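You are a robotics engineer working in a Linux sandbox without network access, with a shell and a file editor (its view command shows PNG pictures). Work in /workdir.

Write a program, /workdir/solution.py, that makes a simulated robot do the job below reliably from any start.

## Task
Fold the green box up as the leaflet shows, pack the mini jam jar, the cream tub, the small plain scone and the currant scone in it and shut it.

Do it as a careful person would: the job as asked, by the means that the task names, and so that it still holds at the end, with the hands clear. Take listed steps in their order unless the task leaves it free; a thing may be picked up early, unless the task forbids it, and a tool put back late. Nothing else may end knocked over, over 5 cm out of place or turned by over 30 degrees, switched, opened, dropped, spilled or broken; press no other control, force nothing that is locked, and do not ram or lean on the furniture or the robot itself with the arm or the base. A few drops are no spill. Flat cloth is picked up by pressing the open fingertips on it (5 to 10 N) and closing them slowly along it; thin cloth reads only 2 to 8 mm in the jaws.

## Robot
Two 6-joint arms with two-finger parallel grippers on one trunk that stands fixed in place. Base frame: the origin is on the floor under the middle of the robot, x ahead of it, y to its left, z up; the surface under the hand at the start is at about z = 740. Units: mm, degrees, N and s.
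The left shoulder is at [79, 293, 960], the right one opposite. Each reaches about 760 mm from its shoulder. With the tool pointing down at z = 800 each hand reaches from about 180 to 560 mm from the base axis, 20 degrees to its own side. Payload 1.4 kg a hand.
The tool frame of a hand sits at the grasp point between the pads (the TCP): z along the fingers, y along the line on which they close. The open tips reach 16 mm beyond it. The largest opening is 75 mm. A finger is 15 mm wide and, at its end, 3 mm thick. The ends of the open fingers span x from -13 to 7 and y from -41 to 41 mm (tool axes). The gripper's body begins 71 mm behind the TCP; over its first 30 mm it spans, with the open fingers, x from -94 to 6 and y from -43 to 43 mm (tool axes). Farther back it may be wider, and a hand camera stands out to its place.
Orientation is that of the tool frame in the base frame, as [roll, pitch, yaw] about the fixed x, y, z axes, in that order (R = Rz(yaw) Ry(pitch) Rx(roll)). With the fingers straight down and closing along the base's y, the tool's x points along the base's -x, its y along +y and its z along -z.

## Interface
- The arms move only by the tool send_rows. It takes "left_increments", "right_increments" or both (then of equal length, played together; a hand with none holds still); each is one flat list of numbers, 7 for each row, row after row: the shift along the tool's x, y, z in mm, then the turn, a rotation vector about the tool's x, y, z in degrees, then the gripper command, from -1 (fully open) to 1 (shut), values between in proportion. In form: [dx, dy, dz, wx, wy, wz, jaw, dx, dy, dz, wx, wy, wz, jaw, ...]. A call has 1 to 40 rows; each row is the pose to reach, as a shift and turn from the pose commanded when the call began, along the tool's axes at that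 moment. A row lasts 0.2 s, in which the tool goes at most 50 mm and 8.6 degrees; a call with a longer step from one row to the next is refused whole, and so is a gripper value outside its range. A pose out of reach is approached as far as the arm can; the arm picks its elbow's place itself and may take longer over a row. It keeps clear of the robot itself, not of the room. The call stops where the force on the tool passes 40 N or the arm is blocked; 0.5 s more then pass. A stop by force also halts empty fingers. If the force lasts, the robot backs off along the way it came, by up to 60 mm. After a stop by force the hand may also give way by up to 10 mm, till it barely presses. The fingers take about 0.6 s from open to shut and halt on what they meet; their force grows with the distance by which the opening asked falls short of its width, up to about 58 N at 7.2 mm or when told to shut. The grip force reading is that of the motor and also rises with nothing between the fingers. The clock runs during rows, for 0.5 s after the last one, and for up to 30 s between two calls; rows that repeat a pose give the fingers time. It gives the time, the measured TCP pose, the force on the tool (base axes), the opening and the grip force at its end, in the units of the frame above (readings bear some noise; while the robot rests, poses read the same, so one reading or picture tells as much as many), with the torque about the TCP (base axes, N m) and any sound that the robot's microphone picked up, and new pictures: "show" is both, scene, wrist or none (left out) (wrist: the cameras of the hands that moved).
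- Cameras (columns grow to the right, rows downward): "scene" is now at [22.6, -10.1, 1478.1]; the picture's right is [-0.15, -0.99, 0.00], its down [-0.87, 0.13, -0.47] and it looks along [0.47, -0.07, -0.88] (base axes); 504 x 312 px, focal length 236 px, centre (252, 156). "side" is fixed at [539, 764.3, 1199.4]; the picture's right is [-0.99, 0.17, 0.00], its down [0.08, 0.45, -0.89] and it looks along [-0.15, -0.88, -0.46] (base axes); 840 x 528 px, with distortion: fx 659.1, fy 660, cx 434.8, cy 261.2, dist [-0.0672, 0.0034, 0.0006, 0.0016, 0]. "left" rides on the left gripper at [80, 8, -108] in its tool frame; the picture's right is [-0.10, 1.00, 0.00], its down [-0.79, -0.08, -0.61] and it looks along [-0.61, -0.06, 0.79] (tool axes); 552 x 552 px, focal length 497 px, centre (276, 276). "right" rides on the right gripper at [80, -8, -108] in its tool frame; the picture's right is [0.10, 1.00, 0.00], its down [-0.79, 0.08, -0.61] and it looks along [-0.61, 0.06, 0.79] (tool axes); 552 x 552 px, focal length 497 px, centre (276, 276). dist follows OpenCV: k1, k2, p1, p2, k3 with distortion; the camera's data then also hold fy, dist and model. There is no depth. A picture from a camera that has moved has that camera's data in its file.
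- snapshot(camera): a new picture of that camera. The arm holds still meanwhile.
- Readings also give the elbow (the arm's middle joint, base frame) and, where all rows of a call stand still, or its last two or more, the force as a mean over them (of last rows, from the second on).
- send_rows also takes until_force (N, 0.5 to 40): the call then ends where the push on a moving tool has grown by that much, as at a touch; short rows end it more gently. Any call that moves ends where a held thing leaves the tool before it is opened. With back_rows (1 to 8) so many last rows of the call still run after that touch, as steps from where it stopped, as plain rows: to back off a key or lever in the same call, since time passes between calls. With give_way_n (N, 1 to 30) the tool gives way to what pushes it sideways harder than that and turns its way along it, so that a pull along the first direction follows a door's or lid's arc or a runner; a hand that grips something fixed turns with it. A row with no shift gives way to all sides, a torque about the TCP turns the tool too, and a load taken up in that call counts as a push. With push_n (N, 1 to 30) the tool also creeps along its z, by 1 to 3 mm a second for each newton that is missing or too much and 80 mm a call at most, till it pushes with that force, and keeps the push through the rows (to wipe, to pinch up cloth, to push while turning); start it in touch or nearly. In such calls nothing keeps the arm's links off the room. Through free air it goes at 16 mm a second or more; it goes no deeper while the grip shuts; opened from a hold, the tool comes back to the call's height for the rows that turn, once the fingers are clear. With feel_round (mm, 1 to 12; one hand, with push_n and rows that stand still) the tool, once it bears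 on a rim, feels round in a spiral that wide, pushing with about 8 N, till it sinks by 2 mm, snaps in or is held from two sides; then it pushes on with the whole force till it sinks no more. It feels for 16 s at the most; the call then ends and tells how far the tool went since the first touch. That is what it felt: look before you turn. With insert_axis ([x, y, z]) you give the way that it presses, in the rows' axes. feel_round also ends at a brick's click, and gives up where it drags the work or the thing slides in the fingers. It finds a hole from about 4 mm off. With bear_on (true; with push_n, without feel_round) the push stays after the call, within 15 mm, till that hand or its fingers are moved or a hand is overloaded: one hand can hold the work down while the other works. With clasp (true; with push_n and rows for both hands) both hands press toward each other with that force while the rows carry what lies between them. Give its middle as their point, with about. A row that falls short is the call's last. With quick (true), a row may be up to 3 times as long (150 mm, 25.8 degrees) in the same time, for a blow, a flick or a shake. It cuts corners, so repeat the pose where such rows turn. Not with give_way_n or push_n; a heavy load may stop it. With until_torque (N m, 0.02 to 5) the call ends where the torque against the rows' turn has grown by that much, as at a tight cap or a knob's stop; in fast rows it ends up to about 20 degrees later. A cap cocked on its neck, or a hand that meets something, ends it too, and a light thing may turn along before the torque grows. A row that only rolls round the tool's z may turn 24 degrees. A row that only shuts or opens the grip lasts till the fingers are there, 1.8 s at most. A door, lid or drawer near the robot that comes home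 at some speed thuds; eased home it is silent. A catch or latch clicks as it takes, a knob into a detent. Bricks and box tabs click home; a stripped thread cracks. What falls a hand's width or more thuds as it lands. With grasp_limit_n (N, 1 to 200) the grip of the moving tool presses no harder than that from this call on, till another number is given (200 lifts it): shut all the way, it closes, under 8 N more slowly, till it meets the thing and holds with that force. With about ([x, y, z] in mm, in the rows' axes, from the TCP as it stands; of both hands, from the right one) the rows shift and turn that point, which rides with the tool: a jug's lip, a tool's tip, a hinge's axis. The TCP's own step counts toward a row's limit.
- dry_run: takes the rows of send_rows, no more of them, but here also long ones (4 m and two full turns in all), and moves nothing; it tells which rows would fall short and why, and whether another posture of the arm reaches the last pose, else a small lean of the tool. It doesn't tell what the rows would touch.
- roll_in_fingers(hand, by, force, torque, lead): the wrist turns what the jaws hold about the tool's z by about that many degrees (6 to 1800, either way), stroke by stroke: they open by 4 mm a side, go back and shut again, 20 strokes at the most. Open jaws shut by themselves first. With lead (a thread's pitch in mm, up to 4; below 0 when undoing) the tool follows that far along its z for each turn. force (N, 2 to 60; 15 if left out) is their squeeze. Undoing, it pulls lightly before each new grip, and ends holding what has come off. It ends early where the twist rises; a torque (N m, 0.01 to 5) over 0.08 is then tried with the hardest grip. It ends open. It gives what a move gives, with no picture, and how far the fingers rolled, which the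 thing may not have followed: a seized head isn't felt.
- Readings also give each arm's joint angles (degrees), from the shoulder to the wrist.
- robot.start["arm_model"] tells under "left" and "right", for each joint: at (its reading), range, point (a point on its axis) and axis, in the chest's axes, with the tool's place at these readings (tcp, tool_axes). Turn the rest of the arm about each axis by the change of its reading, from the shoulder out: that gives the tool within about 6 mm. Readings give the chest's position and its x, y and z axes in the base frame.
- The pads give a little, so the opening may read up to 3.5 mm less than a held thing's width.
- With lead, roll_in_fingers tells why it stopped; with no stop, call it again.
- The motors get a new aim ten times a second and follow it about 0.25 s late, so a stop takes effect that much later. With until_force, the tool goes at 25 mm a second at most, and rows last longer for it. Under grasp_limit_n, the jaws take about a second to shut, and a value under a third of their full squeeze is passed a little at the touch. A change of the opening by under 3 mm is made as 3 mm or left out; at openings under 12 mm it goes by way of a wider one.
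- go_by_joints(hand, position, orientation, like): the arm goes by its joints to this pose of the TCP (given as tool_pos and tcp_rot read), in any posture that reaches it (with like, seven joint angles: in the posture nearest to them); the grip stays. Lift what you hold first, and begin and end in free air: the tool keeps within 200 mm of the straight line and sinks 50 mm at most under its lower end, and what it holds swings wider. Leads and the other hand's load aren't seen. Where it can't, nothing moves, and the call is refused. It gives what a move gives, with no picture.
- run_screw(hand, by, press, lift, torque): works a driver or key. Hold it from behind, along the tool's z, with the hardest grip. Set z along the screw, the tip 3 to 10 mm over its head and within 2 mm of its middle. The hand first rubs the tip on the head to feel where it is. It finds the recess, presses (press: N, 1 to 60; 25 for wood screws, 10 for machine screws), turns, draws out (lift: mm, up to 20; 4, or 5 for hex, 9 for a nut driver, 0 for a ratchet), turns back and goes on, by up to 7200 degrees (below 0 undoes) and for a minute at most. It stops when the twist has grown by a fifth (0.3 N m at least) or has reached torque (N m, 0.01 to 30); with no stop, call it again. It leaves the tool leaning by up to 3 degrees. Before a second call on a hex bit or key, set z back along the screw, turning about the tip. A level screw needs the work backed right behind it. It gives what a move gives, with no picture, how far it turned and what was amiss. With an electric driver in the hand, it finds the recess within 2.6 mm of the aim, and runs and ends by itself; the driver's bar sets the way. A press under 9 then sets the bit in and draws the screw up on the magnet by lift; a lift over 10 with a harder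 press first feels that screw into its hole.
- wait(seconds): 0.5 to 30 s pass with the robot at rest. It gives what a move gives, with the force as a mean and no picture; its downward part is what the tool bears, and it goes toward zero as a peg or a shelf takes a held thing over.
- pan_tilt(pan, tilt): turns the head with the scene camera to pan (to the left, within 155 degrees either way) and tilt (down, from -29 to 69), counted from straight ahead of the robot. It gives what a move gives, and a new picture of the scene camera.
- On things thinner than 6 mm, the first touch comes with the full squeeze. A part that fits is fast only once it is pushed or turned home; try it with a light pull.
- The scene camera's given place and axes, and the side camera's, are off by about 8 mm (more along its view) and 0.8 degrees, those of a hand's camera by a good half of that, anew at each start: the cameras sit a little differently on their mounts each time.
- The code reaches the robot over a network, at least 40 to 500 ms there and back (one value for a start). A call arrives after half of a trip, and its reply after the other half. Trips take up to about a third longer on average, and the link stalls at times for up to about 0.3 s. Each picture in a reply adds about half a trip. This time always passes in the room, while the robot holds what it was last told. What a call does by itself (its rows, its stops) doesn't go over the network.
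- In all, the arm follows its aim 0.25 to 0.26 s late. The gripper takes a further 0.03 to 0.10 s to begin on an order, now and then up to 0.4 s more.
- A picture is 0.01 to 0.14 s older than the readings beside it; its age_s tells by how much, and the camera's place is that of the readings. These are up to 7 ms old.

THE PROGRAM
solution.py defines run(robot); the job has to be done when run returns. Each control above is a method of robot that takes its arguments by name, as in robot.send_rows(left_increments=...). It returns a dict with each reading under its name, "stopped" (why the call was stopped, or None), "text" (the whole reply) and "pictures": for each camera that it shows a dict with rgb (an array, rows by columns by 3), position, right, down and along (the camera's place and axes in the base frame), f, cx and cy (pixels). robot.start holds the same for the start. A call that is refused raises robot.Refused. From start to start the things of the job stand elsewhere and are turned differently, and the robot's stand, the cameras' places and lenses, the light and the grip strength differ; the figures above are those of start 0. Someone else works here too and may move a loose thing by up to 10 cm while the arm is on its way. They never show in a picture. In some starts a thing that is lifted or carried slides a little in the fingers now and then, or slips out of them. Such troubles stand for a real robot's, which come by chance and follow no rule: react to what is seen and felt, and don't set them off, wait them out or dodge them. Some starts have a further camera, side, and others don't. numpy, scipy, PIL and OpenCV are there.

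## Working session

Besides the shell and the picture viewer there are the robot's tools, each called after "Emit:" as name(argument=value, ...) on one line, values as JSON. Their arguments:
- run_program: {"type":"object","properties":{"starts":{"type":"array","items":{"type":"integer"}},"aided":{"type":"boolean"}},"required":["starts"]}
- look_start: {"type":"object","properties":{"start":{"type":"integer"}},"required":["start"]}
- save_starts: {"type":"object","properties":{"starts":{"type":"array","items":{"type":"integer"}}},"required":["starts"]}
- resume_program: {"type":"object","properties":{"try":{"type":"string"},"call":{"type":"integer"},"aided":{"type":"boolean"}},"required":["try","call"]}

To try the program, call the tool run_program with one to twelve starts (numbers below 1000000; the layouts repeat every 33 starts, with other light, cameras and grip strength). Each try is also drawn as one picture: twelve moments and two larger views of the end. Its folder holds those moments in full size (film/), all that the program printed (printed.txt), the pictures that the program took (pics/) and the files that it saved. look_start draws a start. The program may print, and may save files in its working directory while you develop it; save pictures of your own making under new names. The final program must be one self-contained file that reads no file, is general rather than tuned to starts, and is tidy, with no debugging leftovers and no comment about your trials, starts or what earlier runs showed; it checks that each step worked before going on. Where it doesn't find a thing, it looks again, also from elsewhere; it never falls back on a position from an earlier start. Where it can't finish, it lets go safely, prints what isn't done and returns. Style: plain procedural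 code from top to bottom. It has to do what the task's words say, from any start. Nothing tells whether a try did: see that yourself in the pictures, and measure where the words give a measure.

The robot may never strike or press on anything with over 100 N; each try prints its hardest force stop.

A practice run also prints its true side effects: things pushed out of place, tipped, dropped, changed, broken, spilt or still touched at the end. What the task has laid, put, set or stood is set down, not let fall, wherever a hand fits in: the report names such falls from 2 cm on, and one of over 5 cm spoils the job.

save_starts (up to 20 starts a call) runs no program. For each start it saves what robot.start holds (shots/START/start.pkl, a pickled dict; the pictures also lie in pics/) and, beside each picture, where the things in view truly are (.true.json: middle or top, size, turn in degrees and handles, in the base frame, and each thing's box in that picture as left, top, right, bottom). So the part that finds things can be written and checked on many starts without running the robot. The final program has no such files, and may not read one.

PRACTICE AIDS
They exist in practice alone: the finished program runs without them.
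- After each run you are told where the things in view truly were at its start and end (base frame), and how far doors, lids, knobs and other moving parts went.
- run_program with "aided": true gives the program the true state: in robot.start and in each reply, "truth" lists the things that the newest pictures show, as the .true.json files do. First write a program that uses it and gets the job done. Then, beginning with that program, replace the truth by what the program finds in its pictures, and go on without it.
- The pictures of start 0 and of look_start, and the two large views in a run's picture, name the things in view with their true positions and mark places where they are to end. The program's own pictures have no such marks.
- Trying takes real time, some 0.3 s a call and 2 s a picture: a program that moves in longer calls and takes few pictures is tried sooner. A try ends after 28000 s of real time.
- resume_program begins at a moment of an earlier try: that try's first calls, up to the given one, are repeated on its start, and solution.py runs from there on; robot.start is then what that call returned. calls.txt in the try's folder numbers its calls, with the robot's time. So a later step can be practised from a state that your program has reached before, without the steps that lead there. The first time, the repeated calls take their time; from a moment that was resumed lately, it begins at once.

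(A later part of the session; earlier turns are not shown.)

```bash
cd /workdir && ls && wc -l src/*.py
```

```text
dev
exp
pics
runs
shots
solution.py
src
start0
tools
view
   55 src/a_base.py
  243 src/b_model.py
  252 src/c_move.py
  234 src/d_see.py
  113 src/e_find.py
  427 src/f_carry.py
  468 src/g_fold.py
  284 src/h_shut.py
 2076 total
```

```bash
cd /workdir && cat src/a_base.py src/b_model.py
```

```text
"""Fold the flat mailer box, pack the four cream-tea things in it and shut it.

Lengths are in mm and angles in degrees. The work is done in the table frame: x to the robot's
right, y ahead of it, z up from the table top. The box frame has its origin in the middle of the
box's floor, x toward its right side wall and y toward its lid.
"""
import re
from types import SimpleNamespace

import cv2
import numpy as np
from scipy import ndimage
from scipy.optimize import lsq_linear
from scipy.spatial.transform import Rotation

HANDS = ("left", "right")
SIDE = {"left": -1, "right": 1}
OTHER = {"left": "right", "right": "left"}
TABLE_AXES = np.array([[0.0, -1, 0], [1, 0, 0], [0, 0, 1]])
TABLE_ORIGIN = np.array([0.0, 0, 740])
X, Y, Z = np.eye(3)

S = SimpleNamespace()


class Failed(Exception):
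    """A step could not be done."""


def turn(vector):
    """Rotation matrix of a rotation vector."""
    return cv2.Rodrigues(np.radians(np.array(vector, float)))[0]


def turn_vector(matrix):
    return Rotation.from_matrix(matrix).as_rotvec(degrees=True)


def turned(point, angle):
    """A point of the plane, turned about the origin."""
    return np.asarray(point, float) @ turn(Z * angle)[:2, :2].T


def sin(angle):
    return np.sin(np.radians(angle))


def cos(angle):
    return np.cos(np.radians(angle))


def wrap(angle):
    return (angle + 180) % 360 - 180


# ---------------------------------------------------------------- the blank

CARD = 3.0
WALL_Y, WALL_HIGH, LID_Y, TUCK_Y = 61.5, 65.8, 127.3, 247.5
EAR_X, SIDE_X, TOP_X, INNER_X, EDGE_X, WING_X = 99.6, 103.3, 169.3, 176.0, 237.9, 91.3


def mirrored(outline, x=-1, y=1):
    return [(x * a, y * b) for a, b in reversed(outline)]


def whole(half, x=-1, y=1):
    return half + mirrored(half, x, y)


def make_panels():
    """Name -> parent, a point and the axis of its crease, and its outline on the flat blank."""
    ear = [(EAR_X, 64.2), (151, 64.2), (155.4, 68), (155.4, 110), (128, 123.3), (EAR_X, 125)]
    wing = [(WING_X, 129.5), (105, 133), (117, 140.3), (132, 156), (147.4, 181), (147.4, 221),
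            (WING_X, 240)]
    tuck = [(87, TUCK_Y), (87, 288), (84, 297.5), (77, 304.5), (67, 307.8)]
    front = [(0, -117), (7, -119), (10.5, -127), (EAR_X, -127), (EAR_X, -WALL_Y)]
    panels = {
        "floor": (None, (0, WALL_Y), -X, whole([(SIDE_X, -WALL_Y), (SIDE_X, WALL_Y)])),
        "front": ("floor", (0, -WALL_Y), -X, front + mirrored(front[1:])),
        "back": ("floor", (0, WALL_Y), X, whole([(EAR_X, WALL_Y), (EAR_X, LID_Y)])),
        "lid": ("back", (0, LID_Y), X, whole([(WING_X, LID_Y), (WING_X, TUCK_Y)])),
        "tuck": ("lid", (0, TUCK_Y), X, whole(tuck)),
    }
    for hand, s in SIDE.items():
        for name, parent, x, outline in (
                ("outer", "floor", SIDE_X, whole([(SIDE_X, -62.5), (TOP_X, -62.5)], 1, -1)),
                ("top", hand + " outer", TOP_X, whole([(TOP_X, -59), (INNER_X, -58.7)], 1, -1)),
                ("inner", hand + " top", INNER_X, whole([(INNER_X, -58.7), (EDGE_X, -55.8)], 1, -1)),
                ("front ear", "front", EAR_X, mirrored(ear, 1, -1)),
                ("back ear", "back", EAR_X, ear),
                ("wing", "lid", WING_X, wing)):
            panels[f"{hand} {name}"] = (parent, (s * x, 0), -s * Y,
                                        outline if s > 0 else mirrored(outline))
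    return panels


PANELS = make_panels()
NAMES = list(PANELS)
SLOTS = [[(x, y), (x, y + 25.5), (x + 5.5, y + 25.5), (x + 5.5, y)]
         for x in (-98.5, 93) for y in (-45, 19.5)]


def make_blank_map():
    """Picture of the flat blank, 2 pixels a mm, that holds each panel's number plus one."""
    image = np.zeros((1300, 1300), np.uint8)
    shapes = [(k + 1, PANELS[name][3]) for k, name in enumerate(NAMES)] + [(0, s) for s in SLOTS]
    for value, outline in shapes:
        cv2.fillPoly(image, [np.int32((np.array(outline) + 325) * 16)], value, shift=3)
    return image


BLANK_MAP = make_blank_map()


def panel_at(points):
    """Number of the panel at each point of the flat blank, -1 where there is none."""
    cell = np.clip(np.round((points[..., :2] + 325) * 2), 0, 1299).astype(int)
    return BLANK_MAP[cell[..., 1], cell[..., 0]].astype(int) - 1


def make_edges():
    """Points along all panels' edges: panel, place, outward normal, and whether the edge is cut."""
    shapes = [(k, PANELS[name][3]) for k, name in enumerate(NAMES)] + [(0, s) for s in SLOTS]
    rows = []
    for k, outline in shapes:
        corners = np.array(outline, float)
        for a, b in zip(corners, np.roll(corners, -1, 0)):
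            length = np.linalg.norm(b - a)
            count = int(length / 4.5)
            normal = np.array([b[1] - a[1], a[0] - b[0]]) / length
            rows += [(k, *(a + (b - a) * (i + 0.5) / count), 0, *normal, 0) for i in range(count)]
    rows = np.array(rows)
    rows = rows[(abs(rows[:, 1]) < EDGE_X - 0.5) | (abs(abs(rows[:, 2]) - 32) > 12)]
    cut = panel_at(rows[:, 1:4] + rows[:, 4:7]) < 0
    return rows[:, 0].astype(int), rows[:, 1:4], rows[:, 4:7], cut


EDGE_PANEL, EDGE_POINT, EDGE_NORMAL, EDGE_CUT = make_edges()

# The estimate is one vector: each arm's errors, the head camera's, the box's place, its creases.
# The floor's "crease" is its tilt against the table: the blank can rock back on its lid.
ARM = {"left": 0, "right": 32}
HEAD = slice(64, 70)
BOX = slice(70, 73)
CREASE = {name: 73 + k for k, name in enumerate(NAMES)}
SIZE = 73 + len(NAMES)


def panel_frames(x):
    """Rotation and shift that take each panel's middle plane from the flat blank to the table."""
    frames = {None: (turn(Z * x[BOX][2]), np.array([*x[BOX][:2], CARD / 2]))}
    for name in NAMES:
        parent, point, axis, _ = PANELS[name]
        point = np.array([*point, 0.0])
        rotation, shift = frames[parent]
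        fold = turn(axis * x[CREASE[name]])
        frames[name] = (rotation @ fold, shift + rotation @ (point - fold @ point))
    return np.array([frames[name][0] for name in NAMES]), np.array([frames[name][1] for name in NAMES])


def carries(name, child):
    """Whether folding the crease of one panel moves the other."""
    return child is not None and (name == child or carries(name, PANELS[child][0]))


CARRIED = {name: np.array([carries(name, child) for child in NAMES]) for name in CREASE}


def crease(name):
    return S.x[CREASE[name]]


def expect(index, value=None, spread=0.0, afresh=False):
    """Tell the estimate that some of its entries may have changed."""
    index = np.atleast_1d(np.arange(SIZE)[index])
    if afresh:
        S.cov[index] = 0
        S.cov[:, index] = 0
    if value is not None:
        S.x[index] = value
    S.cov[index, index] += np.square(spread)


def expect_crease(name, angle, spread):
    expect(CREASE[name], angle, spread, afresh=True)


# ---------------------------------------------------------------- the arms

JOINTS = [0, 1, 3, 4, 5, 6]
STIFFNESS = np.array([80, 80, 80, 10, 10, 10]) * 1000.0
FRICTION_LAG = np.array([0.27, 0.7, 0.57, 0.42, 0.47, 0.42])
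SERVO_BIAS = np.array([0, 0, -0.2, 0.05, 0, 0])
BACKLASH = np.array([0.17, 0.05, 0.03, 0.07, 0.04, 0.06])
# Spread of an arm's errors: joint zeros, the six links, the stand's tilt, the camera's mount.
ARM_SPREAD = np.r_[0.8, 0.8, 0.8, 2.2, 1.8, 3, [6] * 3, [2] * 15, 0.4, 0.4, 3.5, 2, 5, [0.3] * 3]
STRAIGHTEST_ELBOW = 22
PLATFORM_Y, PLATFORM_HIGH = 160, 125
FINGERS_DOWN = np.array([[0.0, -1, 0], [-1, 0, 0], [0, 0, -1]])


def read_pose(hand):
    place = TABLE_AXES @ (np.array(S.reply[hand + "_tool_pos"]) - TABLE_ORIGIN)
    axes = Rotation.from_euler("xyz", S.reply[hand + "_tcp_rot"], degrees=True).as_matrix()
    return place, TABLE_AXES @ axes


def make_arm(hand):
    model = S.reply["arm_model"][hand]
    chest = np.array(S.reply["chest position"]) - TABLE_ORIGIN
    axes = np.array(model["axis"])[JOINTS] @ TABLE_AXES.T
    points = (np.r_[np.array(model["point"])[JOINTS], [model["tcp"]]] + chest) @ TABLE_AXES.T
    limits = np.array(model["range"])[JOINTS]
    limits[2, 0] = STRAIGHTEST_ELBOW
    return SimpleNamespace(
        zero=np.array(model["at"])[JOINTS], limits=limits,
        axes=axes / np.linalg.norm(axes, axis=1)[:, None], links=np.diff(points, axis=0, prepend=0),
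        tool=Rotation.from_matrix(TABLE_AXES @ np.array(model["tool_axes"]).T).as_matrix(),
        way=np.zeros(6), mount=None, mounted=False, unsure=False)


def chain(hand, joints, errors=np.zeros(32)):
    """The tool's place and axes at these joint angles, and each joint's point, axis and frame."""
    arm = S.arm[hand]
    frame, place = turn([*errors[24:26], 0]), arm.links[0] + errors[6:9]
    points, axes, frames = [], [], []
    for i in range(6):
        points.append(place)
        axes.append(frame @ arm.axes[i])
        frame = frame @ turn(arm.axes[i] * (joints[i] + errors[i] - arm.zero[i]))
        frames.append(frame)
        place = place + frame @ (arm.links[i + 1] + (errors[9 + 3 * i:12 + 3 * i] if i < 5 else 0))
    return place, frame @ arm.tool, np.array(points), np.array(axes), frames


def arm_errors(hand, x=None):
    return (S.x if x is None else x)[ARM[hand]:ARM[hand] + 32]


def joint_margin(hand, joints):
    limits = S.arm[hand].limits
    return min((joints - limits[:, 0]).min(), (limits[:, 1] - joints).min())


def solve_joints(hand, place, axes, joints, errors=np.zeros(32)):
    """Joint angles for a tool pose, and how far the nearest one is from its limit."""
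    for _ in range(40):
        got_place, got_axes, points, joint_axes, _ = chain(hand, joints, errors)
        miss = np.r_[place - got_place, 3.5 * turn_vector(axes @ got_axes.T)]
        if abs(miss).max() < 0.1:
            return joints, joint_margin(hand, joints)
        slope = np.r_[np.radians(np.cross(joint_axes, got_place - points)).T, 3.5 * joint_axes.T]
        step = np.linalg.solve(slope.T @ slope + 0.005 * np.eye(6), slope.T @ miss)
        joints = joints + step * min(1, 20 / abs(step).max())
    return joints, -99.0


def read_joints(hand):
    rough = np.array(S.reply[hand + "_joint angles"])[JOINTS]
    return solve_joints(hand, *read_pose(hand), rough)[0]


def link_angles(hand):
    return read_joints(hand) - BACKLASH * S.arm[hand].way


def true_pose(hand):
    return chain(hand, link_angles(hand), arm_errors(hand))[:2]


def body_spheres(hand, joints, gap):
    """The gripper, its camera, the wrist and the forearm as rows of centre and radius."""
    place, axes, points, _, _ = chain(hand, joints, arm_errors(hand))
    rods = [((-43, 0, -95), (-43, 0, -175), 31), ((-10, 0, -112), (70, 0, -112), 10),
            ((87, 0, -112), (87, 0, -112), 24)]
    for s in (-1, 1):
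        y = s * gap / 2
        rods += [((2, y + s * 2, 11), (0, y + s * 5, -12), 6),
                 ((-4, y + s * 9, -26), (-4, y + s * 12, -50), 12),
                 ((-12, y + s * 4, -2), (-42, y + s * 8, -33), 7),
                 ((-28, y + s * 11, -45), (-84, y + s * 11, -58), 12),
                 ((-10, s * 22, -72), (-80, s * 22, -72), 20)]
    rods = [(place + axes @ a, place + axes @ b, r) for a, b, r in rods]
    wrist = place + axes @ (-43, 0, -168)
    housing = wrist + (points[4] - wrist) * 72 / np.linalg.norm(points[4] - wrist)
    rods += [(wrist, housing, 32), (housing, points[3], 34), (points[3], points[2], 36),
             (points[2], points[1], 36)]
    return np.array([(*c, r) for a, b, r in rods
                     for c in np.linspace(a, b, int(np.linalg.norm(b - a) / r) + 2)])


def platform_room(spheres):
    """How far a hand and its forearm are from the platform that the robot stands on."""
    beyond = np.maximum(spheres[:-7, 1:3] - (PLATFORM_Y, PLATFORM_HIGH), 0)
    return (np.linalg.norm(beyond, axis=1) - spheres[:-7, 3]).min()
```

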